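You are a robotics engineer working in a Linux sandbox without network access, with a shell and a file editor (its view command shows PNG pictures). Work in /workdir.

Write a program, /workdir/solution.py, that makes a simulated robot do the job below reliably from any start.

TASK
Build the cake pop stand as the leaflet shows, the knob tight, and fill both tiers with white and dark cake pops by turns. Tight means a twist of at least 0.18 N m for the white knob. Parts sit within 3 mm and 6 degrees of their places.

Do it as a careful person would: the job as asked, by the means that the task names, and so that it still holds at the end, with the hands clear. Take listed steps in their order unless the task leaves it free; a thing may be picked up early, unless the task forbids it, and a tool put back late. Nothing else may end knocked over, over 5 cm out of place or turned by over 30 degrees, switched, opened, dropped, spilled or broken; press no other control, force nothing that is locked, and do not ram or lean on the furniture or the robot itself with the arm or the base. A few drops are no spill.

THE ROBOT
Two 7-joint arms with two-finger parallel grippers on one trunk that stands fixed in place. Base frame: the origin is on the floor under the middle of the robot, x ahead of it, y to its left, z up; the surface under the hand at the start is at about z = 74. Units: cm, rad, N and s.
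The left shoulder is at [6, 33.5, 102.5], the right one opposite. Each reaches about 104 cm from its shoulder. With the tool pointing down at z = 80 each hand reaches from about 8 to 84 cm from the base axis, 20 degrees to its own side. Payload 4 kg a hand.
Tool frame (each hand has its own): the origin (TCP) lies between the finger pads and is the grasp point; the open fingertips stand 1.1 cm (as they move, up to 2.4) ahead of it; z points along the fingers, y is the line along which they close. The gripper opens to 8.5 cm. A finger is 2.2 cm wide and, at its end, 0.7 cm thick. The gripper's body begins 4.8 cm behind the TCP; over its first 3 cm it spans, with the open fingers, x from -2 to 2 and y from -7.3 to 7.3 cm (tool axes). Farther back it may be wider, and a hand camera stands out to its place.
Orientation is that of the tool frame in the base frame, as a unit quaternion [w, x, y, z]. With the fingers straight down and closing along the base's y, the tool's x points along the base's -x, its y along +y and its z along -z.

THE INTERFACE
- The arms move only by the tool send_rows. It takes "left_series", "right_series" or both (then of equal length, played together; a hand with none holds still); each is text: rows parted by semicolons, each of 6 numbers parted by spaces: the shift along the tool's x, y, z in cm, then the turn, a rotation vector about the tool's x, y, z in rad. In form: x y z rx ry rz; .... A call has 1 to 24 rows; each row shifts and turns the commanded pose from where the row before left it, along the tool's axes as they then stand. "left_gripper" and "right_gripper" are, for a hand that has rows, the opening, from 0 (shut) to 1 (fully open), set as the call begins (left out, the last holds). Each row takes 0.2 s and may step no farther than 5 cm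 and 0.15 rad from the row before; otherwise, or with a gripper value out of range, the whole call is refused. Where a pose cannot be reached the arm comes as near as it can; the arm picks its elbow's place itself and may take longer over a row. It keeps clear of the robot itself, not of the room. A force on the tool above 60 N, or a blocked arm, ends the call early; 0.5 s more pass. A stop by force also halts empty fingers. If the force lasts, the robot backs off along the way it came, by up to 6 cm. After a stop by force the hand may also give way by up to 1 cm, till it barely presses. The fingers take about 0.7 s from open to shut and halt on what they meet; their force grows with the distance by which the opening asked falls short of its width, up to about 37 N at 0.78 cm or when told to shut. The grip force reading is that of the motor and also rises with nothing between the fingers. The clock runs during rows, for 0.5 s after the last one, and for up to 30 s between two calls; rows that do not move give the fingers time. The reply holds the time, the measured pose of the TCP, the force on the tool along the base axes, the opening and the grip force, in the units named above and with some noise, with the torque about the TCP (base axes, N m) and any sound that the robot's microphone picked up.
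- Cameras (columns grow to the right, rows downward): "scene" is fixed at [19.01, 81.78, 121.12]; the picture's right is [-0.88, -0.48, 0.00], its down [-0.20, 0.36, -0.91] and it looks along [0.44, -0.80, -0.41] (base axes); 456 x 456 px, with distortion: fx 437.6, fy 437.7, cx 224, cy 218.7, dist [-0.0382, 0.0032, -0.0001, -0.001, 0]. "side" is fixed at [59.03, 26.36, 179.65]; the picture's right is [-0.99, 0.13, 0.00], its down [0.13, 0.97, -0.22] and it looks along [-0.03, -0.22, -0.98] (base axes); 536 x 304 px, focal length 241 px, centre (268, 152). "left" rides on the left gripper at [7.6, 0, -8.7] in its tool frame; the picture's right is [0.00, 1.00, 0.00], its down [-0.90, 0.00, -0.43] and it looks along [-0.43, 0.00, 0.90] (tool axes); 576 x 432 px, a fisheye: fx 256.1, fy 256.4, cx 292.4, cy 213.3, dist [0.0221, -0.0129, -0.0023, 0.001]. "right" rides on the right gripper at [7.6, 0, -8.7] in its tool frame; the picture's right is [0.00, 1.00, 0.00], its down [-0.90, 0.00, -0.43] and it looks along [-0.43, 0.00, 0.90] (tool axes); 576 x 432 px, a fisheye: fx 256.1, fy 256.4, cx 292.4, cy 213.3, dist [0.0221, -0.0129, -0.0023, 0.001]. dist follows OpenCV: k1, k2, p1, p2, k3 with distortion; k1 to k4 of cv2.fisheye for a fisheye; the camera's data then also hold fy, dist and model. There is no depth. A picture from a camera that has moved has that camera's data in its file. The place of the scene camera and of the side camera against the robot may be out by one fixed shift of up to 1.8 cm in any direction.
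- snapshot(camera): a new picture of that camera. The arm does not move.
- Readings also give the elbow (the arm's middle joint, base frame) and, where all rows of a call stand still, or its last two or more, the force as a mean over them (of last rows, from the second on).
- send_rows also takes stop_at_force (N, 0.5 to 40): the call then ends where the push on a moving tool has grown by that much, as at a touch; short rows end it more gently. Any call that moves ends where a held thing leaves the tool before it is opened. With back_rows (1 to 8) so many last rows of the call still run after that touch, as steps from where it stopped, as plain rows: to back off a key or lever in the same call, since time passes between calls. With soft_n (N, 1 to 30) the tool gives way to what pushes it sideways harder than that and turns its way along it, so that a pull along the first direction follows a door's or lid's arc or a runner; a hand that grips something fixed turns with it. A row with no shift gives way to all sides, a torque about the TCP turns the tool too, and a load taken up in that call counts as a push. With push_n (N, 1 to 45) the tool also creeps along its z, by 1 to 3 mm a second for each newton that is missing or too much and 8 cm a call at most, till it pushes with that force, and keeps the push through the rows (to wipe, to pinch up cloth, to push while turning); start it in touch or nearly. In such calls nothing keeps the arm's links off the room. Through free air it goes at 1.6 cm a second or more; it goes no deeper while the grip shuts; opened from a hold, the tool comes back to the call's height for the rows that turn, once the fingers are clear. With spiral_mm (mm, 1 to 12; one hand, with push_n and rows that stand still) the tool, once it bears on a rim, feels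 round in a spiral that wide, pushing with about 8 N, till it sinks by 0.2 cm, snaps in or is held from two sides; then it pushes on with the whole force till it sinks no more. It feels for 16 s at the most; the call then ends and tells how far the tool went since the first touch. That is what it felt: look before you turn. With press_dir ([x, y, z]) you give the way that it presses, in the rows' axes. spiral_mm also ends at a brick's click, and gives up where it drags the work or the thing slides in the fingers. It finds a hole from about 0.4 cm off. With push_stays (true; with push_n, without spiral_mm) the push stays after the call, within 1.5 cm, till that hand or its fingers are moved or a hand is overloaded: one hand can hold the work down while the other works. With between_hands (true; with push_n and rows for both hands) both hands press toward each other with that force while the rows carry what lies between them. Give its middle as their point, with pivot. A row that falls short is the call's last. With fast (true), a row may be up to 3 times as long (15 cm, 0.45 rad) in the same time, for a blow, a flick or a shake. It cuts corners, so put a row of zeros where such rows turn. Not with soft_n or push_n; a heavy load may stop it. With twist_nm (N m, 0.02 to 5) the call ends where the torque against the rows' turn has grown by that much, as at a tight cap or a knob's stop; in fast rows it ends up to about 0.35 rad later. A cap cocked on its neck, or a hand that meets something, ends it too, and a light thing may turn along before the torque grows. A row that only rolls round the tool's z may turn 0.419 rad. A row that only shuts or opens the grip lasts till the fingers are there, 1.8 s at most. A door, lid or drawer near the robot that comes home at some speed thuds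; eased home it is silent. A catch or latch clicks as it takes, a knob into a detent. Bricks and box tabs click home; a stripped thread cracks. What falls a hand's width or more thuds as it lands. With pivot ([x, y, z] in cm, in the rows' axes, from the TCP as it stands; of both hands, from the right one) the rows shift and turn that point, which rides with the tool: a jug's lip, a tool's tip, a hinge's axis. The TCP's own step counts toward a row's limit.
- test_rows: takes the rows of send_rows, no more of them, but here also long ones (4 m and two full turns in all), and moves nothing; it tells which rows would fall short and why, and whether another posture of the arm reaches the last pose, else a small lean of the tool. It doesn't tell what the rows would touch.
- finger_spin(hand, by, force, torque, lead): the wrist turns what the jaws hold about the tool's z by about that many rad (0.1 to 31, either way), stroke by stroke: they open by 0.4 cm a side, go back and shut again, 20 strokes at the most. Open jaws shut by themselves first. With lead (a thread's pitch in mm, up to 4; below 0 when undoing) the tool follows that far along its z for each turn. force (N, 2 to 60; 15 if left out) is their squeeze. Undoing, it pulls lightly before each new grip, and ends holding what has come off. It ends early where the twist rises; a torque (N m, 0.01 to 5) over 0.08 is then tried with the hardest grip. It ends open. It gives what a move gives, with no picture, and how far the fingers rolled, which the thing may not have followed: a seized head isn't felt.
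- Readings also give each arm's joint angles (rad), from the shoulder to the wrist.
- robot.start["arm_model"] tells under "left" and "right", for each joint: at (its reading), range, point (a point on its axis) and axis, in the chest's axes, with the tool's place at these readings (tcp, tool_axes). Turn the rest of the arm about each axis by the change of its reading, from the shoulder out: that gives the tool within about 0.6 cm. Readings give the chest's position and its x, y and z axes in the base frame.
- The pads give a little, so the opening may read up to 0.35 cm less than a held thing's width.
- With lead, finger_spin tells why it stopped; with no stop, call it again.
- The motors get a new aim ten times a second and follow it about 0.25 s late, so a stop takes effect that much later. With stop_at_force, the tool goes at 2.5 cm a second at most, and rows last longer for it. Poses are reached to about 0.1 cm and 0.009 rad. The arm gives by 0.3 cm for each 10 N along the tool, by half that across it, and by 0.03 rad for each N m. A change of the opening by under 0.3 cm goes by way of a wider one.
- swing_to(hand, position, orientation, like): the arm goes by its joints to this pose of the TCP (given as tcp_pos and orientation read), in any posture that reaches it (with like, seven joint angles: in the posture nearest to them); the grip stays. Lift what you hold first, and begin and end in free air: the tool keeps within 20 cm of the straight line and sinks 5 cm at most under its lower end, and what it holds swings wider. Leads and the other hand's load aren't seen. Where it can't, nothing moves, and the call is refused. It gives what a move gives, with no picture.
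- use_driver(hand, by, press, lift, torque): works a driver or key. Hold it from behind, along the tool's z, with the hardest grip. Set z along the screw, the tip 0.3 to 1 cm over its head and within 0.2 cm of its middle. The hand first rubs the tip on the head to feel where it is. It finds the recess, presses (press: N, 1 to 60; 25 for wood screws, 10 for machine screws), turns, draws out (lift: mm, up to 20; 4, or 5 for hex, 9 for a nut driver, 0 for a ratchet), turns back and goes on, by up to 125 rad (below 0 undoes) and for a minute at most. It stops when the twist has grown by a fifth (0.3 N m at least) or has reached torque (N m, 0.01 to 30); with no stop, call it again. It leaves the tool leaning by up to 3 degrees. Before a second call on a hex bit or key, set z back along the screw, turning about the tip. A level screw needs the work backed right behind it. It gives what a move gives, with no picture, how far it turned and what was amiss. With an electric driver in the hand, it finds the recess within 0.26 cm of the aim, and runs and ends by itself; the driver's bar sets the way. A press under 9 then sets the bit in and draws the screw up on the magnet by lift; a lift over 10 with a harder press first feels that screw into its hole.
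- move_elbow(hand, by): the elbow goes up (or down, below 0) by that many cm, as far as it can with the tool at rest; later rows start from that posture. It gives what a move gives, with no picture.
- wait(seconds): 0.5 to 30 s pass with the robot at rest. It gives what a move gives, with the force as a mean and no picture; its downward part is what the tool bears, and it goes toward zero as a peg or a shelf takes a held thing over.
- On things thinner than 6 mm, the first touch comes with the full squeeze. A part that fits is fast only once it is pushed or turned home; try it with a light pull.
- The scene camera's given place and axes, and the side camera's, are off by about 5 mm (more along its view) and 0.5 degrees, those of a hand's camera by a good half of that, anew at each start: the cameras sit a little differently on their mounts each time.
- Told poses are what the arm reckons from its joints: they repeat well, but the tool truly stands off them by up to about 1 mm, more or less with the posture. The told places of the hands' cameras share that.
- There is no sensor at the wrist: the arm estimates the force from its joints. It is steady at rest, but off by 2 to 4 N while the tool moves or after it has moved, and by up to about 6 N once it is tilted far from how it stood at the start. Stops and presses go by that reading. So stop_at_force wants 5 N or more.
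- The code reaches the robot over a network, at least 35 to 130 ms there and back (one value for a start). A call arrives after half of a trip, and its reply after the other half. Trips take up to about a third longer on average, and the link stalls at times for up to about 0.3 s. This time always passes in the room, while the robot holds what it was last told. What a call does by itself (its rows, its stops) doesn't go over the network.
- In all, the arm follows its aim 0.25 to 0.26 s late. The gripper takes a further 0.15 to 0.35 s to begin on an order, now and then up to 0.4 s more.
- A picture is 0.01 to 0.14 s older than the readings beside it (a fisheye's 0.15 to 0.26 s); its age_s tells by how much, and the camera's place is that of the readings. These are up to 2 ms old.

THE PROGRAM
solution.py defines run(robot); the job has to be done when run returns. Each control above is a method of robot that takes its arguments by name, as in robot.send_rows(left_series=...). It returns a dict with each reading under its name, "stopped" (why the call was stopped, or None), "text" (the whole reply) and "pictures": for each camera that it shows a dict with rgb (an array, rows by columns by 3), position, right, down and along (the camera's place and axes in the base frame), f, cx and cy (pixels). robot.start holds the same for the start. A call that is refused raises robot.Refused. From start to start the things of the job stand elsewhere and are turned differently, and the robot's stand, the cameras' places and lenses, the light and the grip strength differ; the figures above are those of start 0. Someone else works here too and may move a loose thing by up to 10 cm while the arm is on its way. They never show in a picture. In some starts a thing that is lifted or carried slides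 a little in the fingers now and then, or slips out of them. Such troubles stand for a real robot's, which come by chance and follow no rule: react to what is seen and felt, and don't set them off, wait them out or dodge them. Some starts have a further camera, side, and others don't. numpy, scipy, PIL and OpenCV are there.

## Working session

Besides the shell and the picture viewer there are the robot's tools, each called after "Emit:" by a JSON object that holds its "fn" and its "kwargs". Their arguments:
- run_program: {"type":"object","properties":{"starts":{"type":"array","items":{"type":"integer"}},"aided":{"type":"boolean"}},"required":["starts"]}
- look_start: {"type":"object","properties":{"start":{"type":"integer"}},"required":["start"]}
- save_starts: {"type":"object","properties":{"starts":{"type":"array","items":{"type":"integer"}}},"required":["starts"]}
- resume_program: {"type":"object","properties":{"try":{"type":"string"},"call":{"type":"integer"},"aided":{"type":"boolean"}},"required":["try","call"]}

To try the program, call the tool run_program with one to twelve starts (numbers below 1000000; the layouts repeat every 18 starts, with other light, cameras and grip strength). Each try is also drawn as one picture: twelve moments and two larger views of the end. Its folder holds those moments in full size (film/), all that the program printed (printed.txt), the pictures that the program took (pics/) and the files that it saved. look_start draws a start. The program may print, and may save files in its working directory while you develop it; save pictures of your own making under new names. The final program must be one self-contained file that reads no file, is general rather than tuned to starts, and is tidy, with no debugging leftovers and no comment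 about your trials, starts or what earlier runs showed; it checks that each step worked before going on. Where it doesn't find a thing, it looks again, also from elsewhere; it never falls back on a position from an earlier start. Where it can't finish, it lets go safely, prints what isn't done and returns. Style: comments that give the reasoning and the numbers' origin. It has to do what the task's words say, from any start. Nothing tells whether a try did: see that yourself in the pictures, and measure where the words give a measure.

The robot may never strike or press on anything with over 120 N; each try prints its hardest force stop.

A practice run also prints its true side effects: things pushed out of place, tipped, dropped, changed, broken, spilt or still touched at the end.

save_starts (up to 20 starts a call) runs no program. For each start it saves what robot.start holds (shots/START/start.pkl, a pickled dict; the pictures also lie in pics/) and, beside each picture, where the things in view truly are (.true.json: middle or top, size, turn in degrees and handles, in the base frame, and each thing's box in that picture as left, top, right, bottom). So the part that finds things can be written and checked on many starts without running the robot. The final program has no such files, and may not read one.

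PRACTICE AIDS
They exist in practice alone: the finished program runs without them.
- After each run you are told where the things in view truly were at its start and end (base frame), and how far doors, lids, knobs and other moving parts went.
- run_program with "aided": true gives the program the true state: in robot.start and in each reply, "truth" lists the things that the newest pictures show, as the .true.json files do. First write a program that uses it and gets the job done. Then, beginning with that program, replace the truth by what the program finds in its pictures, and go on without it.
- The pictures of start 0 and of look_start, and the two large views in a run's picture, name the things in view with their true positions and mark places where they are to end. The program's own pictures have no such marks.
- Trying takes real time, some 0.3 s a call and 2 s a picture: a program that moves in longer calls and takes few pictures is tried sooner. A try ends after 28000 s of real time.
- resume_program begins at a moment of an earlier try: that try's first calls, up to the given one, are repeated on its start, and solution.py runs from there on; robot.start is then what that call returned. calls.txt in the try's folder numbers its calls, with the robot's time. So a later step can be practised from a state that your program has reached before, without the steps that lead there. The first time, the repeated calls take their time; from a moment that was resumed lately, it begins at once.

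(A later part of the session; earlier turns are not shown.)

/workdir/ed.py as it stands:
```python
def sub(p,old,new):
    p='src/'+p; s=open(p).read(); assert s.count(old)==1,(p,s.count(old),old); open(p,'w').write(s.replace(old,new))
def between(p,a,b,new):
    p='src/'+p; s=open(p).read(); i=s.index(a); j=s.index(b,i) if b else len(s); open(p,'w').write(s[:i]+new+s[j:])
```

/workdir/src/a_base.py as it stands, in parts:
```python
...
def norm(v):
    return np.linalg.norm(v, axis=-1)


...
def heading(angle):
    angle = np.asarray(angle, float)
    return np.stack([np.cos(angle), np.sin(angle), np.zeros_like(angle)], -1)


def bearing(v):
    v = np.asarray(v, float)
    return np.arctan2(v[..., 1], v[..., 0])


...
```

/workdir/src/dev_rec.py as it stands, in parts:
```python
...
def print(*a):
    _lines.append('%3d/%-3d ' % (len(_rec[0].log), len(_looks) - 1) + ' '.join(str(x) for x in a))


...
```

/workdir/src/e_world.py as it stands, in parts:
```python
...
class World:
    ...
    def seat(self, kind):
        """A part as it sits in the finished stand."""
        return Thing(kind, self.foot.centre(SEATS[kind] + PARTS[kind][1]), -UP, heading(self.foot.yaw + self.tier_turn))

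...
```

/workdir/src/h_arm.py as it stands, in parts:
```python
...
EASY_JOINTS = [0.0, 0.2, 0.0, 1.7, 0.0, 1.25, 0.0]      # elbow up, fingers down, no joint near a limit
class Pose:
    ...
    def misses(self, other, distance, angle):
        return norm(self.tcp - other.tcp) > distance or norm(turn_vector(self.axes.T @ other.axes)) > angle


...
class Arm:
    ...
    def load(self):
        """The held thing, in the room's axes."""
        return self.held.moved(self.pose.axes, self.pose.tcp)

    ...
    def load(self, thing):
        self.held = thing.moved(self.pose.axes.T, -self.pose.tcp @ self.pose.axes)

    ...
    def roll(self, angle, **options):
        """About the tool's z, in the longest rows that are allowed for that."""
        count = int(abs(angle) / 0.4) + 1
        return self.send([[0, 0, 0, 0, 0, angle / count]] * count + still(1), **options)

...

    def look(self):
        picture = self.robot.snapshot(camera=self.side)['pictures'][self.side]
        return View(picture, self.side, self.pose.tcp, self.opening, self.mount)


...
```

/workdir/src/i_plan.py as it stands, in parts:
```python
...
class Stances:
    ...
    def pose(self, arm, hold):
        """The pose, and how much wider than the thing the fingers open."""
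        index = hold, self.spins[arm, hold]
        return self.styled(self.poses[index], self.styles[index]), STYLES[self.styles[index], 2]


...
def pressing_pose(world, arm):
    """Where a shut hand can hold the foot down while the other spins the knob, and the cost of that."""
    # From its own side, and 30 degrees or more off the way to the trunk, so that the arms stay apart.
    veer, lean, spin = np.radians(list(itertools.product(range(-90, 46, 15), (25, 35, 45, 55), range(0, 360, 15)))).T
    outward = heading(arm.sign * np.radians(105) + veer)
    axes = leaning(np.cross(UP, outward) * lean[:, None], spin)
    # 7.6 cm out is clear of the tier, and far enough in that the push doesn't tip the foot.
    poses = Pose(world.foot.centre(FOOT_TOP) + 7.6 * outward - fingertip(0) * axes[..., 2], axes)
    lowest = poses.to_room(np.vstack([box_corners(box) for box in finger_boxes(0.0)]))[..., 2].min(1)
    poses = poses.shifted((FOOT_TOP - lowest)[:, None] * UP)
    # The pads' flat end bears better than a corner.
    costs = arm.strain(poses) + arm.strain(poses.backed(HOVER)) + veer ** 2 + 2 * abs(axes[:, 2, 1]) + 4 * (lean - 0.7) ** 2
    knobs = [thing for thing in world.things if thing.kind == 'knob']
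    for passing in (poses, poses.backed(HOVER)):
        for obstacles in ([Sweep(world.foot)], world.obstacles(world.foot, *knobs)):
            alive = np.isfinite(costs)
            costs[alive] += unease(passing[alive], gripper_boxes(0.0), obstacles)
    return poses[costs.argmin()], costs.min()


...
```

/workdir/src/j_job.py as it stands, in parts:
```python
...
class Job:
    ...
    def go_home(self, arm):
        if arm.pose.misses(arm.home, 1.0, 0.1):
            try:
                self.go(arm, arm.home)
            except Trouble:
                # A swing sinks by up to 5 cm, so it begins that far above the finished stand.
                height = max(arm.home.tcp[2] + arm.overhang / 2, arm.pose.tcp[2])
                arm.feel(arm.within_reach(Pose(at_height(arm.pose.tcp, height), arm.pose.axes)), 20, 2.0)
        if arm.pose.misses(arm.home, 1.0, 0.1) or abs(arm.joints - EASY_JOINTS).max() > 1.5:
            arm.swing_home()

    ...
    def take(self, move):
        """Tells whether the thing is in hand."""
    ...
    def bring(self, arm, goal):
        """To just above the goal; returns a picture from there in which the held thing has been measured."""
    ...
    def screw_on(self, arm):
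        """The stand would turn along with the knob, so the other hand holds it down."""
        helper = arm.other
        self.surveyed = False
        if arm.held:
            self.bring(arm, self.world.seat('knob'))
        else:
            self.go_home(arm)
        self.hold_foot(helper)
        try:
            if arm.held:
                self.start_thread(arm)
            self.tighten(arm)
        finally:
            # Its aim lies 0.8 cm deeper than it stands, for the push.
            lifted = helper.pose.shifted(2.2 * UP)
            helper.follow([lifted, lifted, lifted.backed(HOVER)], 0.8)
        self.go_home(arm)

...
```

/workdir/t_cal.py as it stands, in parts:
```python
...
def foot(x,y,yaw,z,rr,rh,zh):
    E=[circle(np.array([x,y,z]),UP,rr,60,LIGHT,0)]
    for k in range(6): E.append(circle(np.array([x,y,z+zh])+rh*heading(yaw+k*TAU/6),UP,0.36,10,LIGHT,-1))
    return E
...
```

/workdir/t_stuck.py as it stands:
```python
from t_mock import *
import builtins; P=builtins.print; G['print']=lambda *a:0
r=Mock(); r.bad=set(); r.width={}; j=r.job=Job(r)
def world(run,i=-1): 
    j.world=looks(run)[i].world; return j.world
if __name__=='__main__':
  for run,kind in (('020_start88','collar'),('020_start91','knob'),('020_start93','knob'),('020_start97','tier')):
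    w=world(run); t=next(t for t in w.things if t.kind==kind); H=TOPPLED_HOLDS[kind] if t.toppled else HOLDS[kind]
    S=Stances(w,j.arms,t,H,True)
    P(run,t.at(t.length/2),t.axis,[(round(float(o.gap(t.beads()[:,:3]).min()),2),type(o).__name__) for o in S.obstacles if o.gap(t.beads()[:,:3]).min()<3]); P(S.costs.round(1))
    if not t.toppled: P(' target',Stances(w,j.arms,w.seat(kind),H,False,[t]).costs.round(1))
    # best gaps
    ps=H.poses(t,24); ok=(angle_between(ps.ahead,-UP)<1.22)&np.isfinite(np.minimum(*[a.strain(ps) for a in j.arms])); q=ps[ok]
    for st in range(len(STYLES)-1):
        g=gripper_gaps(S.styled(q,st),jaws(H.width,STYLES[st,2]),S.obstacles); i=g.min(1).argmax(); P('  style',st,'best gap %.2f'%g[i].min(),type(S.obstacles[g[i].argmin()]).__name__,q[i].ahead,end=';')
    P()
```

```bash
cd /workdir && cat > /tmp/e2.py <<'E'
from ed import *
sub('i_plan.py','outward = heading(arm.sign * np.radians(105) + veer)','outward = heading(arm.sign * (np.radians(105) + veer))')
E
PYTHONPATH=. python3 /tmp/e2.py; cat > /tmp/s3.py <<'E'
import sys; sys.path.insert(0,'/workdir')
from t_stuck import *
seen={}
for run in sorted(glob.glob('runs/019_*')+glob.glob('runs/020_*')+glob.glob('runs/021_*')):
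    n=int(run.split('start')[1])%18
    if n in seen: continue
    seen[n]=1
    w=world(run[5:],15); w.built=['column','tier','collar']; w.things=[t for t in w.things if t.is_pop]
    P(n,w.foot.values,[ '%s az %.0f cost %.1f'%(a.side,np.degrees(bearing(-pressing_pose(w,a)[0].ahead)),pressing_pose(w,a)[1]) for a in j.arms])
E
OMP_NUM_THREADS=1 python3 /tmp/s3.py | sort -n; cat src/a_base.py src/c_view.py
```

```text
0 [58.64  4.99 -0.01] ['left az 90 cost 0.1', 'right az -15 cost inf']
1 [63.49 10.68 -0.04] ['left az 105 cost 0.1', 'right az -15 cost inf']
2 [64.11 10.48  0.17] ['left az 105 cost 0.1', 'right az -15 cost inf']
3 [58.77 -5.82 -0.03] ['left az 90 cost 0.1', 'right az -105 cost 5.8']
4 [64.96 15.83 -0.16] ['left az 105 cost 0.0', 'right az -15 cost inf']
5 [57.54  4.86 -0.1 ] ['left az 90 cost 0.1', 'right az -105 cost 2.6']
6 [62.2   0.42 -0.06] ['left az 90 cost 0.1', 'right az -15 cost inf']
7 [63.33 21.16 -0.15] ['left az 105 cost 0.0', 'right az -15 cost inf']
8 [62.39 21.69 -0.03] ['left az 105 cost 0.0', 'right az -105 cost 6.9']
9 [62.68 16.27 -0.14] ['left az 105 cost 0.0', 'right az -105 cost 2.7']
10 [60.42 19.76 -0.  ] ['left az 105 cost 0.0', 'right az -15 cost inf']
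11 [62.66 11.19 -0.09] ['left az 105 cost 0.1', 'right az -15 cost inf']
12 [59.56 16.47  0.06] ['left az 105 cost 0.1', 'right az -15 cost inf']
13 [61.84 21.12  0.  ] ['left az 105 cost 0.0', 'right az -15 cost inf']
14 [54.52  5.78 -0.  ] ['left az 90 cost 0.1', 'right az -105 cost 1.3']
15 [54.72  1.23 -0.04] ['left az 90 cost 0.1', 'right az -15 cost inf']
16 [56.6   6.03 -0.01] ['left az 90 cost 0.1', 'right az -105 cost 2.2']
17 [61.85 16.42  0.04] ['left az 105 cost 0.0', 'right az -15 cost inf']
import contextlib
import itertools

import cv2
import numpy as np
from scipy import ndimage, optimize
from scipy.spatial.transform import Rotation

UP = np.array([0.0, 0.0, 1.0])
DOWN = np.diag([-1.0, 1.0, -1.0])       # tool axes with the fingers straight down
TAU = 2 * np.pi


class Trouble(Exception):
    """A step didn't go as planned; the text tells what was seen or felt."""


def unit(v):
    v = np.asarray(v, float)
    return v / (np.linalg.norm(v, axis=-1, keepdims=True) + 1e-12)


def norm(v):
    return np.linalg.norm(v, axis=-1)


def dot(a, b):
    return np.sum(a * b, -1)


def turn(vector):
    shape = np.shape(vector)
    return Rotation.from_rotvec(np.array(vector, float).reshape(-1, 3)).as_matrix().reshape(shape + (3,))


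def turn_vector(matrix):
    return Rotation.from_matrix(matrix).as_rotvec()


def wrap(angle, period=TAU):
    return (angle + period / 2) % period - period / 2


def heading(angle):
    angle = np.asarray(angle, float)
    return np.stack([np.cos(angle), np.sin(angle), np.zeros_like(angle)], -1)


def bearing(v):
    v = np.asarray(v, float)
    return np.arctan2(v[..., 1], v[..., 0])


def angle_between(a, b):
    return np.arccos(np.clip(dot(unit(a), unit(b)), -1, 1))


def shortest_turn(a, b):
    """The smallest rotation that takes direction a to direction b."""
    return turn(unit(np.cross(a, b)) * angle_between(a, b)[..., None])


def across(axis):
    """Two unit vectors square to the axis and to each other."""
    first = unit(np.cross(axis, [0.0, 1.0, 0.0] if abs(axis[1]) < 0.9 else [1.0, 0.0, 0.0]))
    return first, np.cross(axis, first)


def at_height(p, z):
    return np.array([p[0], p[1], z], float)


def level_patch(half, step):
    """A level square grid of points round the origin."""
    steps = np.arange(-half, half + step / 2, step)
    return np.stack(np.meshgrid(steps, steps, [0.0]), -1)[:, :, 0]


def ramp(value, zero, one):
    return np.clip((value - zero) / (one - zero), 0, 1)


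# ------------------------------------------------------------------ pictures

LIGHT, WARM, YELLOW, SOLID, NOT_WOOD = range(5)
ANY = (LIGHT, WARM)     # for an edge whose background isn't known


def disc_kernel(size):
    return cv2.getStructuringElement(cv2.MORPH_ELLIPSE, (size, size))


class View:
    """A hand camera's picture, in channels that don't depend on exposure or colour cast.

    LIGHT is 1 on the table.  WARM, log(red / blue), ignores shade: 0 on the table and on
    white parts, 0.2 on white chocolate, 0.65 on wood.  YELLOW is high on brass alone.
    SOLID is LIGHT without thin bright lines, such as the icing on a dark pop.
    """

    def __init__(self, picture, side, tcp, opening, mount):
        self.side, self.tcp, self.opening = side, np.array(tcp, float), opening
        told = np.array([picture['right'], picture['down'], picture['along']], float).T
        self.tool = turn(turn_vector(told @ CAMERA_AXES.T))
        self.focal = np.array([picture['f'], picture.get('fy', picture['f'])])
        self.centre = np.array([picture['cx'], picture['cy']])
        self.dist = np.array(picture['dist'], float)
        rgb = cv2.GaussianBlur(np.asarray(picture['rgb'], np.float32), (0, 0), 0.7)
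        self.size, self.ball_maps = rgb.shape[:2], None
        self.set_mount(mount)
        rgb = (rgb + 2) / (self.table_colour(rgb) + 2)
        red, green, blue = np.moveaxis(np.log(cv2.GaussianBlur(rgb, (0, 0), 0.6)), -1, 0)
        self.channels = [np.float32(c) for c in (rgb.mean(-1), red - blue, 2 * green - red - blue)]
        self.channels.append(cv2.morphologyEx(self.channels[LIGHT], cv2.MORPH_OPEN, disc_kernel(9)))

    def set_mount(self, mount):
        """mount: the camera's shift and turn, in tool axes, from its nominal place."""
        self.position = self.tcp + self.tool @ (CAMERA_PLACE + mount[:3])
        self.axes = self.tool @ turn(mount[3:]) @ CAMERA_AXES
        # The lens's image circle ends about 1.1 rad off its axis.
        self.inside = np.zeros(self.size, np.uint8)
        cv2.circle(self.inside, tuple(int(c) for c in self.centre), int(1.07 * self.focal[0]), 1, -1)
        self.inside[:2] = self.inside[-2:] = 0
        self.free = self.inside.copy()
        for box in finger_boxes(self.opening):
            self.hide(self.from_tool(box_edges(box, 1.0)))

    def table_colour(self, rgb):
        """The table is the least warm of the bright surfaces."""
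        pixels = rgb[self.free > 0][::7]
        pixels = pixels[pixels.sum(1) >= np.percentile(pixels.sum(1), 65)]
        warmth = np.log((pixels[:, 0] + 2) / (pixels[:, 2] + 2))
        return np.median(pixels[warmth < np.percentile(warmth, 25) + 0.06], axis=0)

    def mark_wood(self, point):
        """Makes NOT_WOOD: 0 where it looks like the wood round a point, 1 where it clearly doesn't."""
        light, warm = (self.read(channel, point + level_patch(1.5, 0.15)) for channel in (LIGHT, WARM))
        wooden = warm > 0.4
        if wooden.sum() < 20:
            return False
        unlike = np.hypot((self.channels[WARM] - np.median(warm[wooden])) / 0.4,
                          np.log(self.channels[LIGHT] / np.median(light[wooden])) / 0.6)
        self.channels[NOT_WOOD:] = [np.float32(np.minimum(unlike, 1))]
        return True

    def hide(self, points):
        """Takes the hull of these points, and 3 px round it, out of the usable picture."""
        hull = cv2.convexHull(np.int32(self.project(points).round()))
        cv2.fillConvexPoly(self.free, hull, 0)
        cv2.polylines(self.free, [hull], True, 0, 6)

    def from_tool(self, points):
        return self.tcp + points @ self.tool.T

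    def project(self, points):
        q = (points - self.position) @ self.axes
        off = np.hypot(q[..., 0], q[..., 1]) + 1e-9
        angle = np.minimum(np.arctan2(off, q[..., 2]), 1.4)
        a2, k = angle * angle, self.dist
        scale = angle * (1 + a2 * (k[0] + a2 * (k[1] + a2 * (k[2] + a2 * k[3])))) / off
        return q[..., :2] * scale[..., None] * self.focal + self.centre

    def lookup(self, image, pixels, how=cv2.INTER_LINEAR):
        # cv2.remap takes maps of under 32767 rows and columns.
        flat = np.float32(pixels).reshape(-1, 2)
        padded = np.pad(flat, ((0, -len(flat) % 256 or 256), (0, 0))).reshape(-1, 256, 2)
        values = cv2.remap(image, padded, None, how, borderMode=cv2.BORDER_REPLICATE)
        return values.ravel()[:len(flat)].reshape(pixels.shape[:-1])

    def read(self, channel, points):
        """The channel where these points of the room appear; NaN where they can't be seen."""
        pixels = self.project(points)
        seen = self.lookup(self.free, pixels, cv2.INTER_NEAREST)
        return np.where(seen, self.lookup(self.channels[channel], pixels), np.nan)

    def sees(self, points):
        return self.lookup(self.free, self.project(points), cv2.INTER_NEAREST) > 0


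class Edge:
    """Points of an outline, with the way along it and the way out of the thing.

    sign tells whether the channel is higher inside (1), lower (-1) or either (0).
    """

    def __init__(self, points, along, outward, channel, sign):
        self.points, self.along, self.outward = np.broadcast_arrays(points, along, outward)
        self.channel, self.sign = channel, sign
        self.shown = np.ones(len(self.points), bool)

    def facing(self, view):
        """Where the wall under this edge faces the camera."""
        return np.sum(self.outward * (view.position - self.points), -1) > 0

    def only(self, shown):
        self.shown = self.shown & shown
        return self


def circle(centre, axis, radius, count, channel, sign):
    first, second = across(axis)
    angle = (np.arange(count)[:, None] + 0.5) * TAU / count
    outward = np.cos(angle) * first + np.sin(angle) * second
    return Edge(centre + radius * outward, np.cross(axis, outward), outward, channel, sign)


def line(a, b, outward, count, channel, sign):
    return Edge(np.linspace(a, b, count), unit(b - a), outward, channel, sign)


def ball_outline(centre, radius, view, count, channel, sign):
    sight = centre - view.position
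    share = (radius / norm(sight)) ** 2
    return circle(centre - share * sight, unit(sight), radius * np.sqrt(1 - share), count, channel, sign)


def flanks(a, b, radius, view, count, channel, sign):
    """The two straight outlines of a cylinder from a to b."""
    axis = unit(b - a)
    toward = view.position - a
    toward = toward - axis * (toward @ axis)
    share = min(radius / norm(toward), 0.99)
    sideways = np.cross(axis, unit(toward)) * np.sqrt(1 - share ** 2)
    outwards = [unit(toward) * share + sign_ * sideways for sign_ in (1, -1)]
    return [line(a + radius * out, b + radius * out, out, count, channel, sign) for out in outwards]


def find_steps(view, edge, reach, mask):
    """Looks across an edge, reach pixels to each side, for the nearest strong step.

    Returns the pixels found, the normals there, which points are in view and how clear
    each step is, from 0 to 1.
    """
    pixels = view.project(edge.points)
    along = unit(view.project(edge.points + 0.01 * edge.along) - pixels)
    normal = along[:, ::-1] * [1, -1]
    outward = view.project(edge.points + 0.01 * edge.outward) - pixels
    normal *= np.where(np.sum(normal * outward, -1) < 0, -1, 1)[:, None]
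    offsets = np.arange(-reach - 1.5, reach + 1.6, 0.5)
    track = pixels[:, None] + offsets[:, None] * normal[:, None]
    tracks = track + np.array([-1, 0, 1])[:, None, None, None] * along[:, None]
    profiles = np.array([view.lookup(view.channels[i], tracks).mean(0) for i in np.atleast_1d(edge.channel)])
    slopes = (profiles[..., :-4] - profiles[..., 4:]) / 2
    slope = slopes[0] * edge.sign if edge.sign else np.linalg.norm(slopes, axis=0)
    offsets = offsets[2:-2]
    before, here, after = slope[:, :-2], slope[:, 1:-1], slope[:, 2:]
    merit = np.where((here >= before) & (here > after), here, 0) * np.exp(-0.5 * (offsets[1:-1] / reach) ** 2)
    rows, best = np.arange(len(pixels)), merit.argmax(1)
    before, here, after = before[rows, best], here[rows, best], after[rows, best]
    shift = offsets[1:-1][best] + 0.25 * (before - after) / np.minimum(before - 2 * here + after, -1e-6)
    seen = edge.shown & view.lookup(mask, track[:, [2, -3]], cv2.INTER_NEAREST).all(1)
    # Grain makes slopes of up to about 0.008 a pixel.
    clarity = seen * (merit[rows, best] > 0) * ramp(here, 0.006, 0.025)
    return pixels + shift[:, None] * normal, normal, seen, clarity


class Fit:
    """Moves a thing's outline onto the steps in the pictures.

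    outline(values, view) gives the thing's edges; spread tells how far each value may be
    off its start.  Blur and shade push all steps in or out alike, by about `swell` pixels.
    Afterwards: values, seen (points in view) and support (the share of them that lie
    within 1.2 px of a step).
    """

    def __init__(self, views, outline, start, spread, reaches=(6, 4, 2.5, 2), on_gripper=False, swell=0.5):
        start, spread = np.array(start, float), np.array(spread, float)
        state, width = np.zeros(len(start) + 1), np.append(spread, swell)

        def pixels(values):
            return np.concatenate([view.project(np.concatenate([e.points for e in outline(values, view)]))
                                   for view in views])

        for reach in reaches:
            values = start + state[:-1] * spread
            steps = [find_steps(view, edge, reach, view.inside if on_gripper else view.free)
                     for view in views for edge in outline(values, view)]
            target, normal, seen, clarity = (np.concatenate(part) for part in zip(*steps))
            now = pixels(values)
            gap = np.sum((target - now) * normal, -1)
            slopes = [np.sum((pixels(values + nudge) - now) * normal, -1) / 1e-3 for nudge in np.diag(spread * 1e-3)]
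            jacobian = np.stack(slopes + [np.full(len(gap), width[-1])], -1)
            gap += jacobian[:, :-1] @ state[:-1]
            for scale in np.geomspace(reach / 2, max(reach / 4, 0.5), 8):
                weight = clarity / (1 + ((gap - jacobian @ state) / scale) ** 2) ** 2
                weighted = jacobian.T * weight
                state = np.linalg.solve(weighted @ jacobian + np.eye(len(state)), weighted @ gap)
        self.values = start + state[:-1] * spread
        self.error = np.sqrt(np.diag(np.linalg.inv(weighted @ jacobian + np.eye(len(state)))))[:-1] * spread
        self.swell = state[-1] * width[-1]
        self.misses = np.where(clarity, gap - jacobian @ state, np.nan)[seen]
        self.seen = int(seen.sum())
        self.support = np.sum(clarity * (abs(gap - jacobian @ state) < 1.2)) / max(self.seen, 1)


def pad_outline(view, opening):
    """The pads' outline against the table.

    Their edges are rounded, so it lies 0.13 to 0.19 cm inside the corners of a sharp box.
    """
    inner, tip, side = 0.985 * opening / 2, fingertip(opening) - 0.185, 0.966
    outer = inner + 0.83
    lines = [([-side, inner, tip - 3.3], [-side, inner, tip - 0.5], [0, -1, 0], 14),
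             ([-0.6, inner, tip], [0.6, inner, tip], [0, -1, 0], 8),
             ([side, inner + 0.2, tip], [side, outer - 0.15, tip], [0, 0, 1], 6),
             ([side, outer, tip - 0.15], [side, outer, tip - 0.6], [0, 1, 0], 4)]
    return [line(view.from_tool(mirror * a), view.from_tool(mirror * b), view.tool @ (mirror * out), count, LIGHT, -1)
            for mirror in np.array([[1, 1, 1], [1, -1, 1]]) for a, b, out, count in lines]


def fit_mount(views):
    """Where a hand's camera truly sits, from the pads in pictures taken with the nominal mount."""
    def outline(mount, view):
        # To a camera that is off, the pads seem off the other way.
        back = view.tool @ turn(-mount[3:]) @ view.tool.T
        nominal = view.from_tool(CAMERA_PLACE)
        edges = pad_outline(view, round(2 * view.opening) / 2)
        for edge in edges:
            edge.points = nominal + (edge.points - nominal - view.tool @ mount[:3]) @ back.T
        return edges

    # A shift of 1 cm moves the pads by 20 px, too far for one fit: it begins from several sides.
    starts = [np.array([x, y, 0, 0, 0, 0]) for x in (-0.6, 0, 0.6) for y in (-0.4, 0.4)]
    fits = [Fit(views, outline, start, [0.5] * 3 + [0.005] * 3, (12, 8, 4, 2.5, 2), True) for start in starts]
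    return max(fits, key=lambda fit: fit.support)
```

```bash
cd /workdir && sed -n 1,286p src/d_things.py; cat src/dev_rec.py
```

```text
# ------------------------------------------------------------------ the things of the job
# All sizes are in cm, measured from pictures and by touch.

TABLE = 74.0
TRAY_HALF = np.array([10.0, 11.5])
TRAY_FLOOR, TRAY_RIM = TABLE + 0.4, TABLE + 1.1
BLOCK_HALF = np.array([9.0, 12.2])
BLOCK_TOP = TABLE + 3.6
BLOCK_HOLES = np.array([[x, y] for x, ys in ((-7, (-7, 0, 7)), (0, (-10.5, -3.5, 3.5, 10.5)), (7, (-7, 0, 7)))
                        for y in ys])
FOOT_RADIUS, FOOT_TOP, FOOT_HOLE_RING = 9.5, TABLE + 2.8, 7.7
ROD_RADIUS, ROD_TOP = 0.4, TABLE + 13.5
TIER_RADIUS, TIER_HOLE_RING, HUB_HEIGHT = 5.2, 3.9, 2.0
HOLE_DEPTH, BLOCK_HOLE_DEPTH = 2.0, 3.05
BALL_RADIUS, STICK_RADIUS, STICK_LENGTH = 1.55, 0.2, 9.45      # length from the ball's centre
CUP_RADIUS, CUP_TOP = 5.0, TABLE + 12
COLOURS = ('white', 'dark')

# The parts in the leaflet's order, each with its radius where it is gripped and its height.
PARTS = {'column': (1.5, 4.0), 'tier': (1.4, 4.4), 'collar': (1.1, 1.2), 'knob': (1.45, 3.0)}
# How the small parts show, with their rounded edges: the edges of the top and the underside
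# (distance from the top, radius), and the straight stretches of the side (from, to, radius).
# The knob is domed, and bulges near its top.
PROFILES = {'column': ((0, 1.43), (4.0, 1.45), [(0.3, 3.7, 1.5)]),
            'collar': ((0, 0.99), (1.2, 0.93), [(0.3, 0.9, 0.97)]),
            'knob': ((0.18, 1.1), (3.0, 1.22), [(0.7, 1.2, 1.42), (2.0, 2.8, 1.23)])}
BORE_RADIUS = 0.47
NAMES = {'white': 'white cake pop', 'dark': 'dark cake pop', 'column': 'white column', 'tier': 'upper tier',
         'collar': 'brass collar', 'knob': 'white knob'}
# The height of each part's underside in the finished stand.
SEATS = dict(zip(PARTS, FOOT_TOP + np.cumsum([0] + [height for _, height in PARTS.values()])))
TIER_TOP = SEATS['collar'] - HUB_HEIGHT


def beyond(*overs):
    """The distance from a solid, given how far a point lies beyond faces that are square to each other."""
    return np.sqrt(sum(np.maximum(over, 0) ** 2 for over in overs)) + np.minimum(np.maximum.reduce(overs), 0)


def cylinder_gap(points, origin, axis, radius, length):
    offset = points - origin
    along = offset @ axis
    aside = np.sqrt(np.maximum(np.einsum('...i,...i', offset, offset) - along ** 2, 0))
    return beyond(aside - radius, abs(along - length / 2) - length / 2)


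def beads(points, radius=0.0):
    """Spheres as rows of x, y, z and radius."""
    points = np.reshape(points, (-1, 3))
    return np.column_stack([points, np.full(len(points), radius)])


def rim(centre, axis, radius):
    return beads(circle(centre, axis, radius, int(7 * radius) + 4, None, 0).points)


class Thing:
    """A part or a cake pop.

    origin is the middle of a part's top, or of a pop's ball.  axis runs from there through
    the thing, and points down once it is in place.  spoke points at one of the tier's holes.

    Like every obstacle it has gap(points), the distance to its faces, and beads(), spheres
    along its edges.  Two solids can only meet with an edge or corner of one of them.
    """

    def __init__(self, kind, origin, axis=-UP, spoke=None):
        self.kind, self.is_pop = kind, kind in COLOURS
        self.radius, self.length = (BALL_RADIUS, STICK_LENGTH) if self.is_pop else PARTS[kind]
        self.origin, self.axis = np.array(origin, float), unit(axis)
        if spoke is None:
            spoke = heading(0.0) if abs(self.axis[2]) > 0.985 else UP
        self.spoke = unit(spoke - self.axis * (spoke @ self.axis))

    def at(self, distance):
        return self.origin + np.multiply.outer(distance, self.axis)

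    @property
    def end(self):
        return self.at(self.length)

    @property
    def upright(self):
        return self.axis[2] < -0.985

    @property
    def steep(self):
        return self.axis[2] < -0.7

    @property
    def toppled(self):
        return self.kind in PROFILES and not self.upright

    @property
    def frame(self):
        return np.column_stack([self.spoke, np.cross(self.axis, self.spoke), self.axis])

    def moved(self, rotation, shift):
        return Thing(self.kind, rotation @ self.origin + shift, rotation @ self.axis, rotation @ self.spoke)

    def nudged(self, values):
        """Shifted by values[:3] and turned about its origin by values[3:]."""
        rotation = turn(values[3:])
        return Thing(self.kind, self.origin + values[:3], rotation @ self.axis, rotation @ self.spoke)

    def holes(self):
        """The tier's four holes."""
        side = np.cross(self.axis, self.spoke)
        return self.at(HUB_HEIGHT) + TIER_HOLE_RING * np.array([self.spoke, side, -self.spoke, -side])

    def cylinders(self):
        """Each as its distance from the origin, its radius and its length."""
        if self.is_pop:
            return [(0, STICK_RADIUS, STICK_LENGTH)]
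        disc = [(HUB_HEIGHT, TIER_RADIUS, self.length - HUB_HEIGHT)] * (self.kind == 'tier')
        return [(0, self.radius, self.length)] + disc

    def gap(self, points):
        gaps = [cylinder_gap(points, self.at(start), self.axis, *size) for start, *size in self.cylinders()]
        return np.minimum.reduce(gaps + [norm(points - self.origin) - BALL_RADIUS] * self.is_pop)

    def beads(self):
        if self.is_pop:
            stick = beads(self.at(np.linspace(1.8, STICK_LENGTH - STICK_RADIUS, 9)), STICK_RADIUS)
            return np.vstack([beads(self.origin, BALL_RADIUS), stick])
        return np.vstack([rim(self.at(start + share * length), self.axis, radius)
                          for start, radius, length in self.cylinders() for share in (0, 0.5, 1)])

    def outline(self, view):
        if self.is_pop:
            return self.ball_edges(view) + self.stick_edges(view)
        if self.kind == 'tier':
            return self.tier_edges(view)
        top, underside, stretches = PROFILES[self.kind]
        brass = self.kind == 'collar'
        cue = (YELLOW, 1) if brass else (ANY, 0)
        sight = self.origin - view.position
        steep, held = abs(unit(sight) @ self.axis) > 0.95, norm(sight) < 14.5
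        edges = []
        for (distance, radius), outward in ((top, -self.axis), (underside, self.axis)):
            centre = self.at(distance)
            face_shows = (view.position - centre) @ outward > 0
            edge = circle(centre, self.axis, radius, 24, *cue)
            # Between a face and the wall brass looks all alike, but white differs by its shade.
            edges.append(edge.only(edge.facing(view) != face_shows if brass else edge.facing(view) | face_shows))
            # The knob is closed at its top.  A steep view goes right through the short collar,
            # and between the pads its face is as dark as its bore.
            dark_bore = not (steep or held) if brass else self.kind == 'column' or distance > 1
            edges.append(circle(centre, self.axis, BORE_RADIUS, 12, LIGHT, -1).only(face_shows and dark_bore))
        for start, stop, radius in stretches:
            sides = flanks(self.at(start), self.at(stop), radius, view, 2 + int(2.5 * (stop - start)), *cue)
            edges += [side.only(not steep) for side in sides]
        return edges

    def tier_edges(self, view):
        face = self.at(HUB_HEIGHT)
        edges = wood_rim(lambda *cue: circle(face, self.axis, TIER_RADIUS, 48, *cue), view)
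        edges += [hole_edge(hole, -self.axis) for hole in self.holes()]
        return edges + [circle(self.origin, self.axis, BORE_RADIUS, 12, LIGHT, -1)]

    def ball_edges(self, view):
        cue = (WARM, 0) if self.kind == 'white' else (SOLID, -1)
        return [ball_outline(self.origin, BALL_RADIUS, view, 48, *cue)]

    def stick_edges(self, view):
        edges = flanks(self.at(2.2), self.at(STICK_LENGTH - 0.4), STICK_RADIUS, view, 14, LIGHT, 1)
        for edge in edges:
            edge.only(~over_balls(edge.points, self.origin, view))
        return edges

    def tip_edges(self, view):
        """The last of the stick.  It is white, but near the wood it lies in the shade of its own ball."""
        end = circle(self.end, self.axis, STICK_RADIUS, 16, NOT_WOOD, 1)
        return [end.only(end.facing(view)), *flanks(self.at(STICK_LENGTH - 2.5), self.at(STICK_LENGTH - 0.2),
                                                    STICK_RADIUS, view, 6, NOT_WOOD, 1)]


def over_spots(points, centres, radius, view):
    """Which points show within a radius of one of these centres."""
    sights = np.reshape(centres, (-1, 3)) - view.position
    return np.any(unit(points - view.position) @ unit(sights).T > np.cos(radius / norm(sights)), -1)


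def over_balls(points, centres, view):
    """Which points show on one of these balls, whose swirl would mislead."""
    return over_spots(points, centres, 1.2 * BALL_RADIUS, view)


def wood_rim(make, view):
    """The top edge of a wooden thing: against the table, or against its own darker wall."""
    far, near = make(WARM, 1), make(LIGHT, 1)
    return [far.only(~far.facing(view)), near.only(near.facing(view))]


def hole_edge(hole, up=UP):
    # A hole is countersunk; its dark part shows 0.33 cm in radius, just under the surface.
    return circle(hole - 0.09 * up, up, 0.33, 12, LIGHT, -1)


class Slab:
    """Something flat on the table: its middle (x, y) and its turn about the vertical."""

    def __init__(self, x, y, yaw):
        self.values = np.array([x, y, yaw], float)
        self.middle, self.yaw = np.array([x, y, 0.0]), yaw
        self.axes = turn(UP * yaw)

    def centre(self, z):
        return at_height(self.middle, z)

    def point(self, xy, z):
        return self.middle + np.asarray(xy, float) @ self.axes[:, :2].T + z * UP

    def local(self, points):
        return ((points - self.middle) @ self.axes)[..., :2]

    def box_gap(self, points, half, top):
        x, y = np.moveaxis(abs(self.local(points)) - half, -1, 0)
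        return beyond(x, y, points[..., 2] - top)

    def border(self, half, z):
        corners = self.point(half * np.array([[1, 1], [1, -1], [-1, -1], [-1, 1], [1, 1]]), z)
        return beads([np.linspace(a, b, 20, endpoint=False) for a, b in zip(corners, corners[1:])])

    def sides(self, half, z, channel, sign):
        edges = []
        for out in np.array([[1, 0], [0, 1], [-1, 0], [0, -1]]):
            along = out[::-1] * (half - 1.5)
            edges.append(line(self.point(out * half - along, z), self.point(out * half + along, z),
                              self.axes[:, :2] @ out, 16, channel, sign))
        return edges


class Foot(Slab):
    def holes(self):
        return self.point(FOOT_HOLE_RING * heading(np.pi / 2 + np.arange(6) * TAU / 6)[:, :2], FOOT_TOP)

    def gap(self, points):
        return cylinder_gap(points, self.centre(FOOT_TOP), -UP, FOOT_RADIUS, 20)

    def beads(self):
        return rim(self.centre(FOOT_TOP), UP, FOOT_RADIUS)

    def outline(self, view):
        edges = wood_rim(lambda *cue: circle(self.centre(FOOT_TOP), UP, FOOT_RADIUS, 48, *cue), view)
        return edges + [hole_edge(hole) for hole in self.holes()]


class Rod(Foot):
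    def gap(self, points):
        return cylinder_gap(points, self.centre(ROD_TOP), -UP, ROD_RADIUS, 20)

    def beads(self):
        return beads([self.centre(z) for z in np.linspace(FOOT_TOP, ROD_TOP - 0.25, 14)], ROD_RADIUS)


class Block(Slab):
    def holes(self):
        return self.point(BLOCK_HOLES, BLOCK_TOP)

    def gap(self, points):
        return self.box_gap(points, BLOCK_HALF, BLOCK_TOP)

    def beads(self):
        return self.border(BLOCK_HALF, BLOCK_TOP)

    def outline(self, view):
        edges = [edge for i in range(4)
                 for edge in wood_rim(lambda *cue: self.sides(BLOCK_HALF, BLOCK_TOP, *cue)[i], view)]
        return edges + [hole_edge(hole) for hole in self.holes()]


class Tray(Slab):
    def gap(self, points):
        hollow = np.minimum(-self.box_gap(points, TRAY_HALF - 0.5, 1000), points[..., 2] - TRAY_FLOOR)
        return np.maximum(self.box_gap(points, TRAY_HALF, TRAY_RIM), hollow)

    def beads(self):
        return np.vstack([self.border(TRAY_HALF - inset, TRAY_RIM) for inset in (0, 0.5)])

    def outline(self, view):
        return [edge.only(~edge.facing(view)) for edge in self.sides(TRAY_HALF, TRAY_RIM, LIGHT, -1)]




class Recorder:
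    """Development only: logs every call and reply (without the pixels)."""
    def __init__(self, robot):
        self._robot = robot
        self.start = robot.start
        self.Refused = robot.Refused
        self.log = [('start', {}, self._slim(robot.start))]
        self.t = 0

    @staticmethod
    def _slim(r):
        out = dict(r)
        out['pictures'] = {c: {k: v for k, v in p.items() if k != 'rgb'} for c, p in r['pictures'].items()}
        return out

    def __getattr__(self, name):
        def call(**kw):
            try:
                r = getattr(self._robot, name)(**kw)
            except self.Refused as e:
                self.log.append((name, kw, str(e)))
                raise
            self.log.append((name, kw, self._slim(r)))
            self.t = r.get('t', self.t)
            import time; self.log[-1][2]['wall'] = time.time()
            return r
        return call


_run, _print, _lines, _rec, _looks, _look, _init = run, print, [], [], [], Arm.look, Job.__init__


def print(*a):
    _lines.append('%3d/%-3d ' % (len(_rec[0].log), len(_looks) - 1) + ' '.join(str(x) for x in a))


def _plain(t):
    return t and (t.kind, t.origin.copy(), t.axis.copy(), t.spoke.copy())


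def _job_init(self, robot):
    _rec.append(self)
    _init(self, robot)


def _arm_look(self):
    import sys
    view, w, f = _look(self), _rec[1].world, sys._getframe(1)
    slabs = {n: getattr(w, n) and getattr(w, n).values.copy() for n in ('foot', 'block', 'tray', 'leaflet', 'cup')}
    about = {n: _plain(v) for n, v in f.f_locals.items() if isinstance(v, Thing)}
    _looks.append(dict(call=len(_rec[0].log) - 1, side=self.side, tcp=self.pose.tcp.copy(), axes=self.pose.axes.copy(), opening=self.opening,
                       mount=self.mount.copy(), held=_plain(self.held), width=self.width, slabs=slabs, things=[_plain(t) for t in w.things], built=list(w.built),
                       tier_turn=w.tier_turn, caller=f.f_code.co_name + '<' + f.f_back.f_code.co_name, about=about))
    return view


Arm.look, Job.__init__ = _arm_look, _job_init


def run(robot):
    import pickle, traceback
    rec = Recorder(robot); _rec.append(rec)
    np.set_printoptions(precision=2, suppress=True, linewidth=200)
    try:
        _run(rec)
    except Exception:
        _lines.append(traceback.format_exc()); _print(_lines[-1][-300:])
    finally:
        pickle.dump(rec.log, open('log.pkl', 'wb'))
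        pickle.dump(_looks, open('looks.pkl', 'wb'))
        open('dev.txt', 'w').write('\n'.join(_lines) + '\n')
        _print('\n'.join(l for l in _lines if l[8:9] not in ' ' and ' -> ' not in l and not l.startswith('Traceback'))[-700:])
```

```bash
cd /workdir && cat > /tmp/h.py <<'E'
import pickle,sys,glob,numpy as np
from scipy.spatial.transform import Rotation as R
np.set_printoptions(precision=0,suppress=True,linewidth=200)
def seg(a,b): return np.linspace(a,b,20)
rows=[]
for run in sorted(glob.glob('runs/019_*')+glob.glob('runs/020_*')+glob.glob('runs/021_*')):
    L=pickle.load(open(f'{run}/log.pkl','rb'))
    for i,(n,k,r) in enumerate(L):
        if k.get('push_stays'):
            h='left' if 'left_series' in k else 'right'; o='right' if h=='left' else 'left'
            def chain(s):
                A=R.from_quat(np.roll(r[s+'_orientation'],-1)).as_matrix(); p=np.array(r[s+'_tcp_pos']); w=p-31*A[:,2]; e=np.array(r[s+'_elbow']); sh=np.array([6,33.5*(1 if s=='left' else -1),102.5])
                return np.vstack([seg(sh,e),seg(e,w),seg(w,p-12*A[:,2])]),A[:,2],e,w
            a,ah,e1,w1=chain(h); b,_,e2,w2=chain(o)
            d=np.linalg.norm(a[:40,None]-b[None,:40],axis=-1).min()
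            rows.append((int(run.split('start')[1])%18,run[5:],h,'az %.0f'%np.degrees(np.arctan2(-ah[1],-ah[0])),'gap %.0f'%d,'helper wrist',w1,'spinner elbow',e2)); break
for x in sorted(rows,key=lambda x:x[:2]): print(*x)
E
python3 /tmp/h.py
```

```text
0 020_start90 right az 165 gap 22 helper wrist [ 28.  13. 101.] spinner elbow [ 32.  19. 133.]
0 021_start108 left az 90 gap 67 helper wrist [ 59.  37. 101.] spinner elbow [ 11. -40. 144.]
1 021_start109 right az -180 gap 24 helper wrist [ 32.  11. 101.] spinner elbow [ 34.  19. 130.]
2 021_start110 right az -180 gap 35 helper wrist [ 33.  11. 101.] spinner elbow [ 14.  35. 144.]
3 021_start111 left az 90 gap 37 helper wrist [ 59.  26. 101.] spinner elbow [ 38. -28. 130.]
4 019_start76 right az 180 gap 33 helper wrist [ 34.  16. 101.] spinner elbow [ 13.  36. 144.]
5 019_start77 right az -105 gap 67 helper wrist [ 49. -26. 101.] spinner elbow [ 13.  37. 144.]
5 020_start95 left az 90 gap 30 helper wrist [ 57.  37. 101.] spinner elbow [ 35. -16. 128.]
6 019_start78 right az 165 gap 36 helper wrist [ 32.   9. 101.] spinner elbow [ 12.  38. 144.]
8 019_start80 right az -165 gap 33 helper wrist [ 32.  13. 101.] spinner elbow [ 13.  37. 144.]
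8 020_start98 right az -165 gap 28 helper wrist [ 32.  13. 101.] spinner elbow [ 34.  32. 134.]
9 019_start81 right az 180 gap 30 helper wrist [ 31.  17. 101.] spinner elbow [ 12.  40. 144.]
9 020_start99 right az -105 gap 67 helper wrist [ 54. -14. 101.] spinner elbow [ 14.  36. 144.]
10 019_start82 right az -179 gap 27 helper wrist [ 29.  20. 101.] spinner elbow [ 13.  37. 144.]
11 019_start83 right az -179 gap 34 helper wrist [ 31.  11. 101.] spinner elbow [ 13.  37. 144.]
11 021_start101 left az 105 gap 67 helper wrist [ 54.  42. 101.] spinner elbow [ 19. -28. 142.]
12 019_start84 right az -180 gap 28 helper wrist [ 28.  17. 101.] spinner elbow [ 13.  38. 144.]
12 021_start102 right az -180 gap 24 helper wrist [ 28.  17. 101.] spinner elbow [ 35.  33. 133.]
13 019_start85 right az -165 gap 33 helper wrist [ 31.  13. 101.] spinner elbow [ 13.  37. 144.]
13 021_start103 right az -165 gap 26 helper wrist [ 31.  13. 101.] spinner elbow [ 33.  26. 134.]
14 019_start86 right az -105 gap 67 helper wrist [ 46. -25. 101.] spinner elbow [ 13.  37. 144.]
14 021_start104 right az -105 gap 38 helper wrist [ 46. -24. 101.] spinner elbow [ 36.  29. 132.]
15 019_start87 left az 90 gap 67 helper wrist [ 55.  33. 101.] spinner elbow [ 13. -38. 144.]
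15 021_start105 left az 90 gap 29 helper wrist [ 55.  33. 101.] spinner elbow [ 37. -24. 129.]
16 021_start106 right az -105 gap 38 helper wrist [ 48. -24. 101.] spinner elbow [ 33.  24. 133.]
17 020_start89 right az -180 gap 24 helper wrist [ 30.  17. 101.] spinner elbow [ 36.  33. 132.]
```

```bash
cd /workdir && cat > /tmp/e3.py <<'E'
from ed import *
sub('i_plan.py','''    # From its own side, and 30 degrees or more off the way to the trunk, so that the arms stay apart.
    veer, lean, spin = np.radians(list(itertools.product(range(-90, 46, 15),''','''    # Best from its own side, so that the forearms stay apart.
    veer, lean, spin = np.radians(list(itertools.product(range(-90, 91, 15),''')
sub('j_job.py','''        if arm.pose.misses(arm.home, 1.0, 0.1) or abs(arm.joints - EASY_JOINTS).max() > 1.5:
''','''        # With the elbow up, no joint is more than 0.5 rad off at home.
        if arm.pose.misses(arm.home, 1.0, 0.1) or abs(arm.joints - EASY_JOINTS).max() > 0.9:
''')
sub('j_job.py','''            self.bring(arm, self.world.seat('knob'))
        else:''','''            self.bring(arm, self.world.seat('knob'))
            arm.raise_elbow()       # the other wrist may have to pass under it
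        else:''')
sub('h_arm.py','''    def look(self):''','''    def raise_elbow(self):
        """The third joint reads 0 with the elbow at its highest."""
        if abs(self.joints[2]) > 0.5:
            with contextlib.suppress(self.robot.Refused):
                self.take(self.robot.move_elbow(hand=self.side, by=15))

    def look(self):''')
E
PYTHONPATH=. python3 /tmp/e3.py; cat t_mock.py | head -90; grep -rn "move_elbow" runs/*/calls.txt | head -3; python3 - <<'E'
import pickle,numpy as np
np.set_printoptions(precision=2,suppress=True,linewidth=200)
L=pickle.load(open('runs/021_start101/log.pkl','rb'))
last=[0,0]
for i,(n,k,r) in enumerate(L[:265]):
    if isinstance(r,dict) and 'left_tcp_pos' in r:
        for a,h in enumerate(('left','right')):
            q=r[h+'_joint angles'][2]
            if abs(q-last[a])>0.25: print(i,n,h,r[h+'_tcp_pos'],np.array(r[h+'_joint angles'])); last[a]=q
E
```

```text
"""Job logic with perfect sight and a kinematic robot."""
from dev import *
import dev, builtins, traceback
G=dev.__dict__
class Mock:
    class Refused(Exception): pass
    def __init__(s):
        s.p={'left':Pose([42,17,108.],DOWN),'right':Pose([49,-22,105.],DOWN)}; s.o={'left':8.5,'right':8.5}; s.t=0; s.job=None; s.start=s.reply(); s.worst=0
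    def reply(s,**k):
        r=dict(stopped=None,text='',t=s.t)
        for h,p in s.p.items():
            r.update({h+'_tcp_pos':p.tcp.copy(),h+'_orientation':np.roll(Rotation.from_matrix(p.axes).as_quat(),1),h+'_grip_width':s.o[h],h+"_joint angles":EASY_JOINTS,h+'_wrist_force':[0,0,0],h+'_moment':[0,0,0],h+'_grasp_force':30})
        r.update(k); return r
    def swing_to(s,hand,position,orientation,like):
        s.p[hand]=Pose(position,Rotation.from_quat(np.roll(orientation,-1)).as_matrix()); s.t+=7; return s.reply()
    def finger_spin(s,hand,by,**k):
        s.t+=50; return s.reply(**{'fingers rolled':12,'stopped':'tight'})
    def send_rows(s,**k):
        for h in s.p:
            if h+'_series' not in k: continue
            rows=np.array([[float(x) for x in r.split()] for r in k[h+'_series'].split(';')]); assert len(rows)<=24 and norm(rows[:,:3]).max()<=5 and norm(rows[:,3:5]).max()<=.15 and abs(rows[:,5]).max()<=.419
            s.t+=.7+.2*len(rows); arm=s.job.arms[h=='right']
            for r in rows:
                p=s.p[h]; pv=np.array(k.get('pivot',[0,0,0.])); R=turn(r[3:]); s.p[h]=Pose(p.tcp+p.axes@(r[:3]+pv-R@pv),p.axes@R)
                w,ro,be,tw=arm.posture(s.p[h]); 
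                if norm(w-arm.shoulder)>72 or abs(tw)>2.95 or be>2.0 or abs(ro)>2.5: s.bad.add('%s st%.0f r%.1f b%.1f t%.1f'%(h[0],norm(w-arm.shoulder),ro,be,tw))
            if h+'_gripper' in k:
                g=k[h+'_gripper']; assert 0<=g<=1; s.o[h]=g*8.5 if g else s.width.get(h,0)
        return s.reply(stopped='torque' if 'twist_nm' in k else None)
class V:
    def __init__(s,arm): s.position=arm.pose.to_room(CAMERA_PLACE[None])[0]
def load_world(n,W):
    sl,th=pickle.load(open('v/world%d.pkl'%n,'rb'))
    W.foot,W.block,W.tray,W.leaflet,W.cup=[None if v is None else c(*v) for c,v in zip((Foot,Block,Tray,Leaflet,Cup),sl)]; W.things=[Thing(*t) for t in th]
def survey(s):
    s.look_round()
    if not s.world.foot: load_world(s.n,s.world); s.prepare(s.world)
    s.surveyed=True
_reach,_feel=Job.reach,Arm.feel
def reach(s,m): s.robot.width={m.arm.side:m.width}; return _reach(s,m)
def sink(s,arm,floor,slack): arm.follow([arm.pose.shifted((floor-arm.load.end[2])*UP)],.4); return 0
Job.survey,Job.reach,Job.sink,Job.calibrate=survey,reach,sink,lambda *a:0
Arm.look=lambda s:V(s); Arm.feel=lambda s,p,f,pace=.4:pace==.15 or _feel(s,p,f,pace) or f==6
Job.wrench=lambda *a:.35
G.update(resight=lambda t,v,w:Thing(t.kind,t.origin,t.axis,t.spoke),sight_held=lambda a,v:a.load,sight_stick=lambda p,v,w:p,sight_slab=lambda s,v,w:s,sight_hole=lambda h,v:h.mouth,hide_thing=lambda *a:0)
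def mock(n,prepare=lambda w:0,verbose=False):
    out=[]; G['print']=lambda *a:out.append(' '.join(map(str,a)))
    r=Mock(); r.bad=set(); r.width={}; j=r.job=Job(r); j.n=n; j.prepare=prepare; t0=time.time()
    try: j.work(); j.finish()
    except Exception: out.append(traceback.format_exc())
    mv=[o for o in out if ' -> ' in o]
    print(n,'moves',len(mv),'t %.0f cpu %.0f'%(r.t,time.time()-t0),[o for o in out if o[0]!=' ' and ' -> ' not in o],sorted(r.bad)[::max(1,len(r.bad)//3)],flush=True)
    if verbose: print('\n'.join(o for o in out if o[0]!=' '))
if __name__=='__main__':
    for n in sys.argv[1:]:
        if n!='v': mock(int(n),verbose='v' in sys.argv)
0 start left [40.89, 21.0, 110.03] [-0.57  0.34 -1.25  1.51  0.32  1.52  2.47]
0 start right [51.15, -18.56, 100.51] [-0.2   0.57 -0.86  1.43  0.43  1.34  2.46]
1 swing_to left [40.0, 50.99, 105.0] [-0.38  0.19  0.13  1.63 -0.02  1.32  0.52]
2 swing_to right [39.98, -51.02, 105.05] [-0.4   0.19  0.12  1.64 -0.02  1.32  0.52]
6 send_rows left [41.94, 11.94, 100.1] [ 0.37  0.31 -0.2   1.65  0.06  1.19 -0.58]
23 send_rows right [42.06, -11.95, 100.04] [ 0.4   0.31 -0.17  1.64  0.05  1.19 -0.58]
65 send_rows left [39.9, 50.97, 105.1] [-0.45  0.19  0.05  1.63 -0.01  1.32  0.5 ]
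75 send_rows right [49.03, -38.08, 96.89] [-0.58  0.15 -0.46  2.1   0.01  0.47  0.14]
79 send_rows right [39.99, -51.06, 105.03] [-0.45  0.19  0.05  1.63 -0.01  1.32  0.5 ]
81 send_rows left [66.31, 39.96, 85.68] [-0.22  0.89 -0.22  1.12  0.19  1.15  1.26]
90 send_rows left [62.61, 11.19, 94.26] [ 0.41  0.79  0.11  1.   -0.08  1.35 -0.72]
112 send_rows left [62.56, 11.25, 94.69] [ 0.24  0.81 -0.29  0.99  0.22  1.37  0.91]
114 send_rows left [39.98, 50.93, 105.16] [-0.4   0.18  0.11  1.63 -0.02  1.32  0.51]
118 send_rows left [41.94, 12.04, 99.97] [ 0.36  0.31 -0.22  1.65  0.07  1.19 -0.59]
128 send_rows left [40.0, 51.08, 105.05] [-0.39  0.19  0.12  1.63 -0.02  1.32  0.52]
132 send_rows right [42.13, -11.98, 99.99] [ 0.33  0.32 -0.26  1.64  0.09  1.19 -0.61]
142 send_rows right [39.92, -51.04, 104.83] [-0.44  0.19  0.07  1.63 -0.02  1.32  0.51]
159 send_rows left [42.04, 12.0, 99.99] [ 0.36  0.31 -0.22  1.64  0.07  1.19 -0.59]
169 send_rows left [40.07, 50.99, 105.07] [-0.37  0.19  0.14  1.63 -0.02  1.32  0.52]
173 send_rows right [42.06, -12.03, 100.13] [ 0.34  0.32 -0.25  1.64  0.07  1.2  -0.6 ]
183 send_rows right [39.87, -50.98, 105.06] [-0.46  0.18  0.04  1.64 -0.01  1.32  0.5 ]
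185 send_rows left [66.21, 37.2, 83.13] [-0.54  0.87 -0.31  1.51 -0.57  0.71  1.51]
194 send_rows left [45.78, 14.27, 86.53] [1.07 0.87 0.4  1.5  0.35 1.29 0.83]
201 send_rows left [39.95, 51.09, 104.89] [ 0.26  0.26  0.98  1.66 -0.23  1.35  0.75]
208 send_rows left [71.02, 12.05, 96.95] [ 0.74  0.74  0.71  1.26 -0.44  0.87 -0.07]
220 send_rows right [41.86, -12.08, 100.13] [ 0.32  0.31 -0.28  1.65  0.09  1.19 -0.61]
230 send_rows right [40.03, -51.08, 104.88] [-0.49  0.2   0.01  1.63 -0.    1.32  0.49]
232 send_rows left [48.46, 23.05, 86.5] [-0.22  0.93  0.17  1.62 -0.92  1.5   2.7 ]
242 send_rows left [50.78, -2.63, 86.97] [ 1.41  0.89  0.85  1.5  -0.15  0.84  1.89]
249 send_rows left [51.88, -2.18, 82.85] [ 1.19  1.07  1.15  1.34 -0.96  1.3  -0.14]
263 send_rows right [47.41, -0.01, 93.56] [1.33 0.47 0.51 1.93 0.64 0.46 1.12]
```

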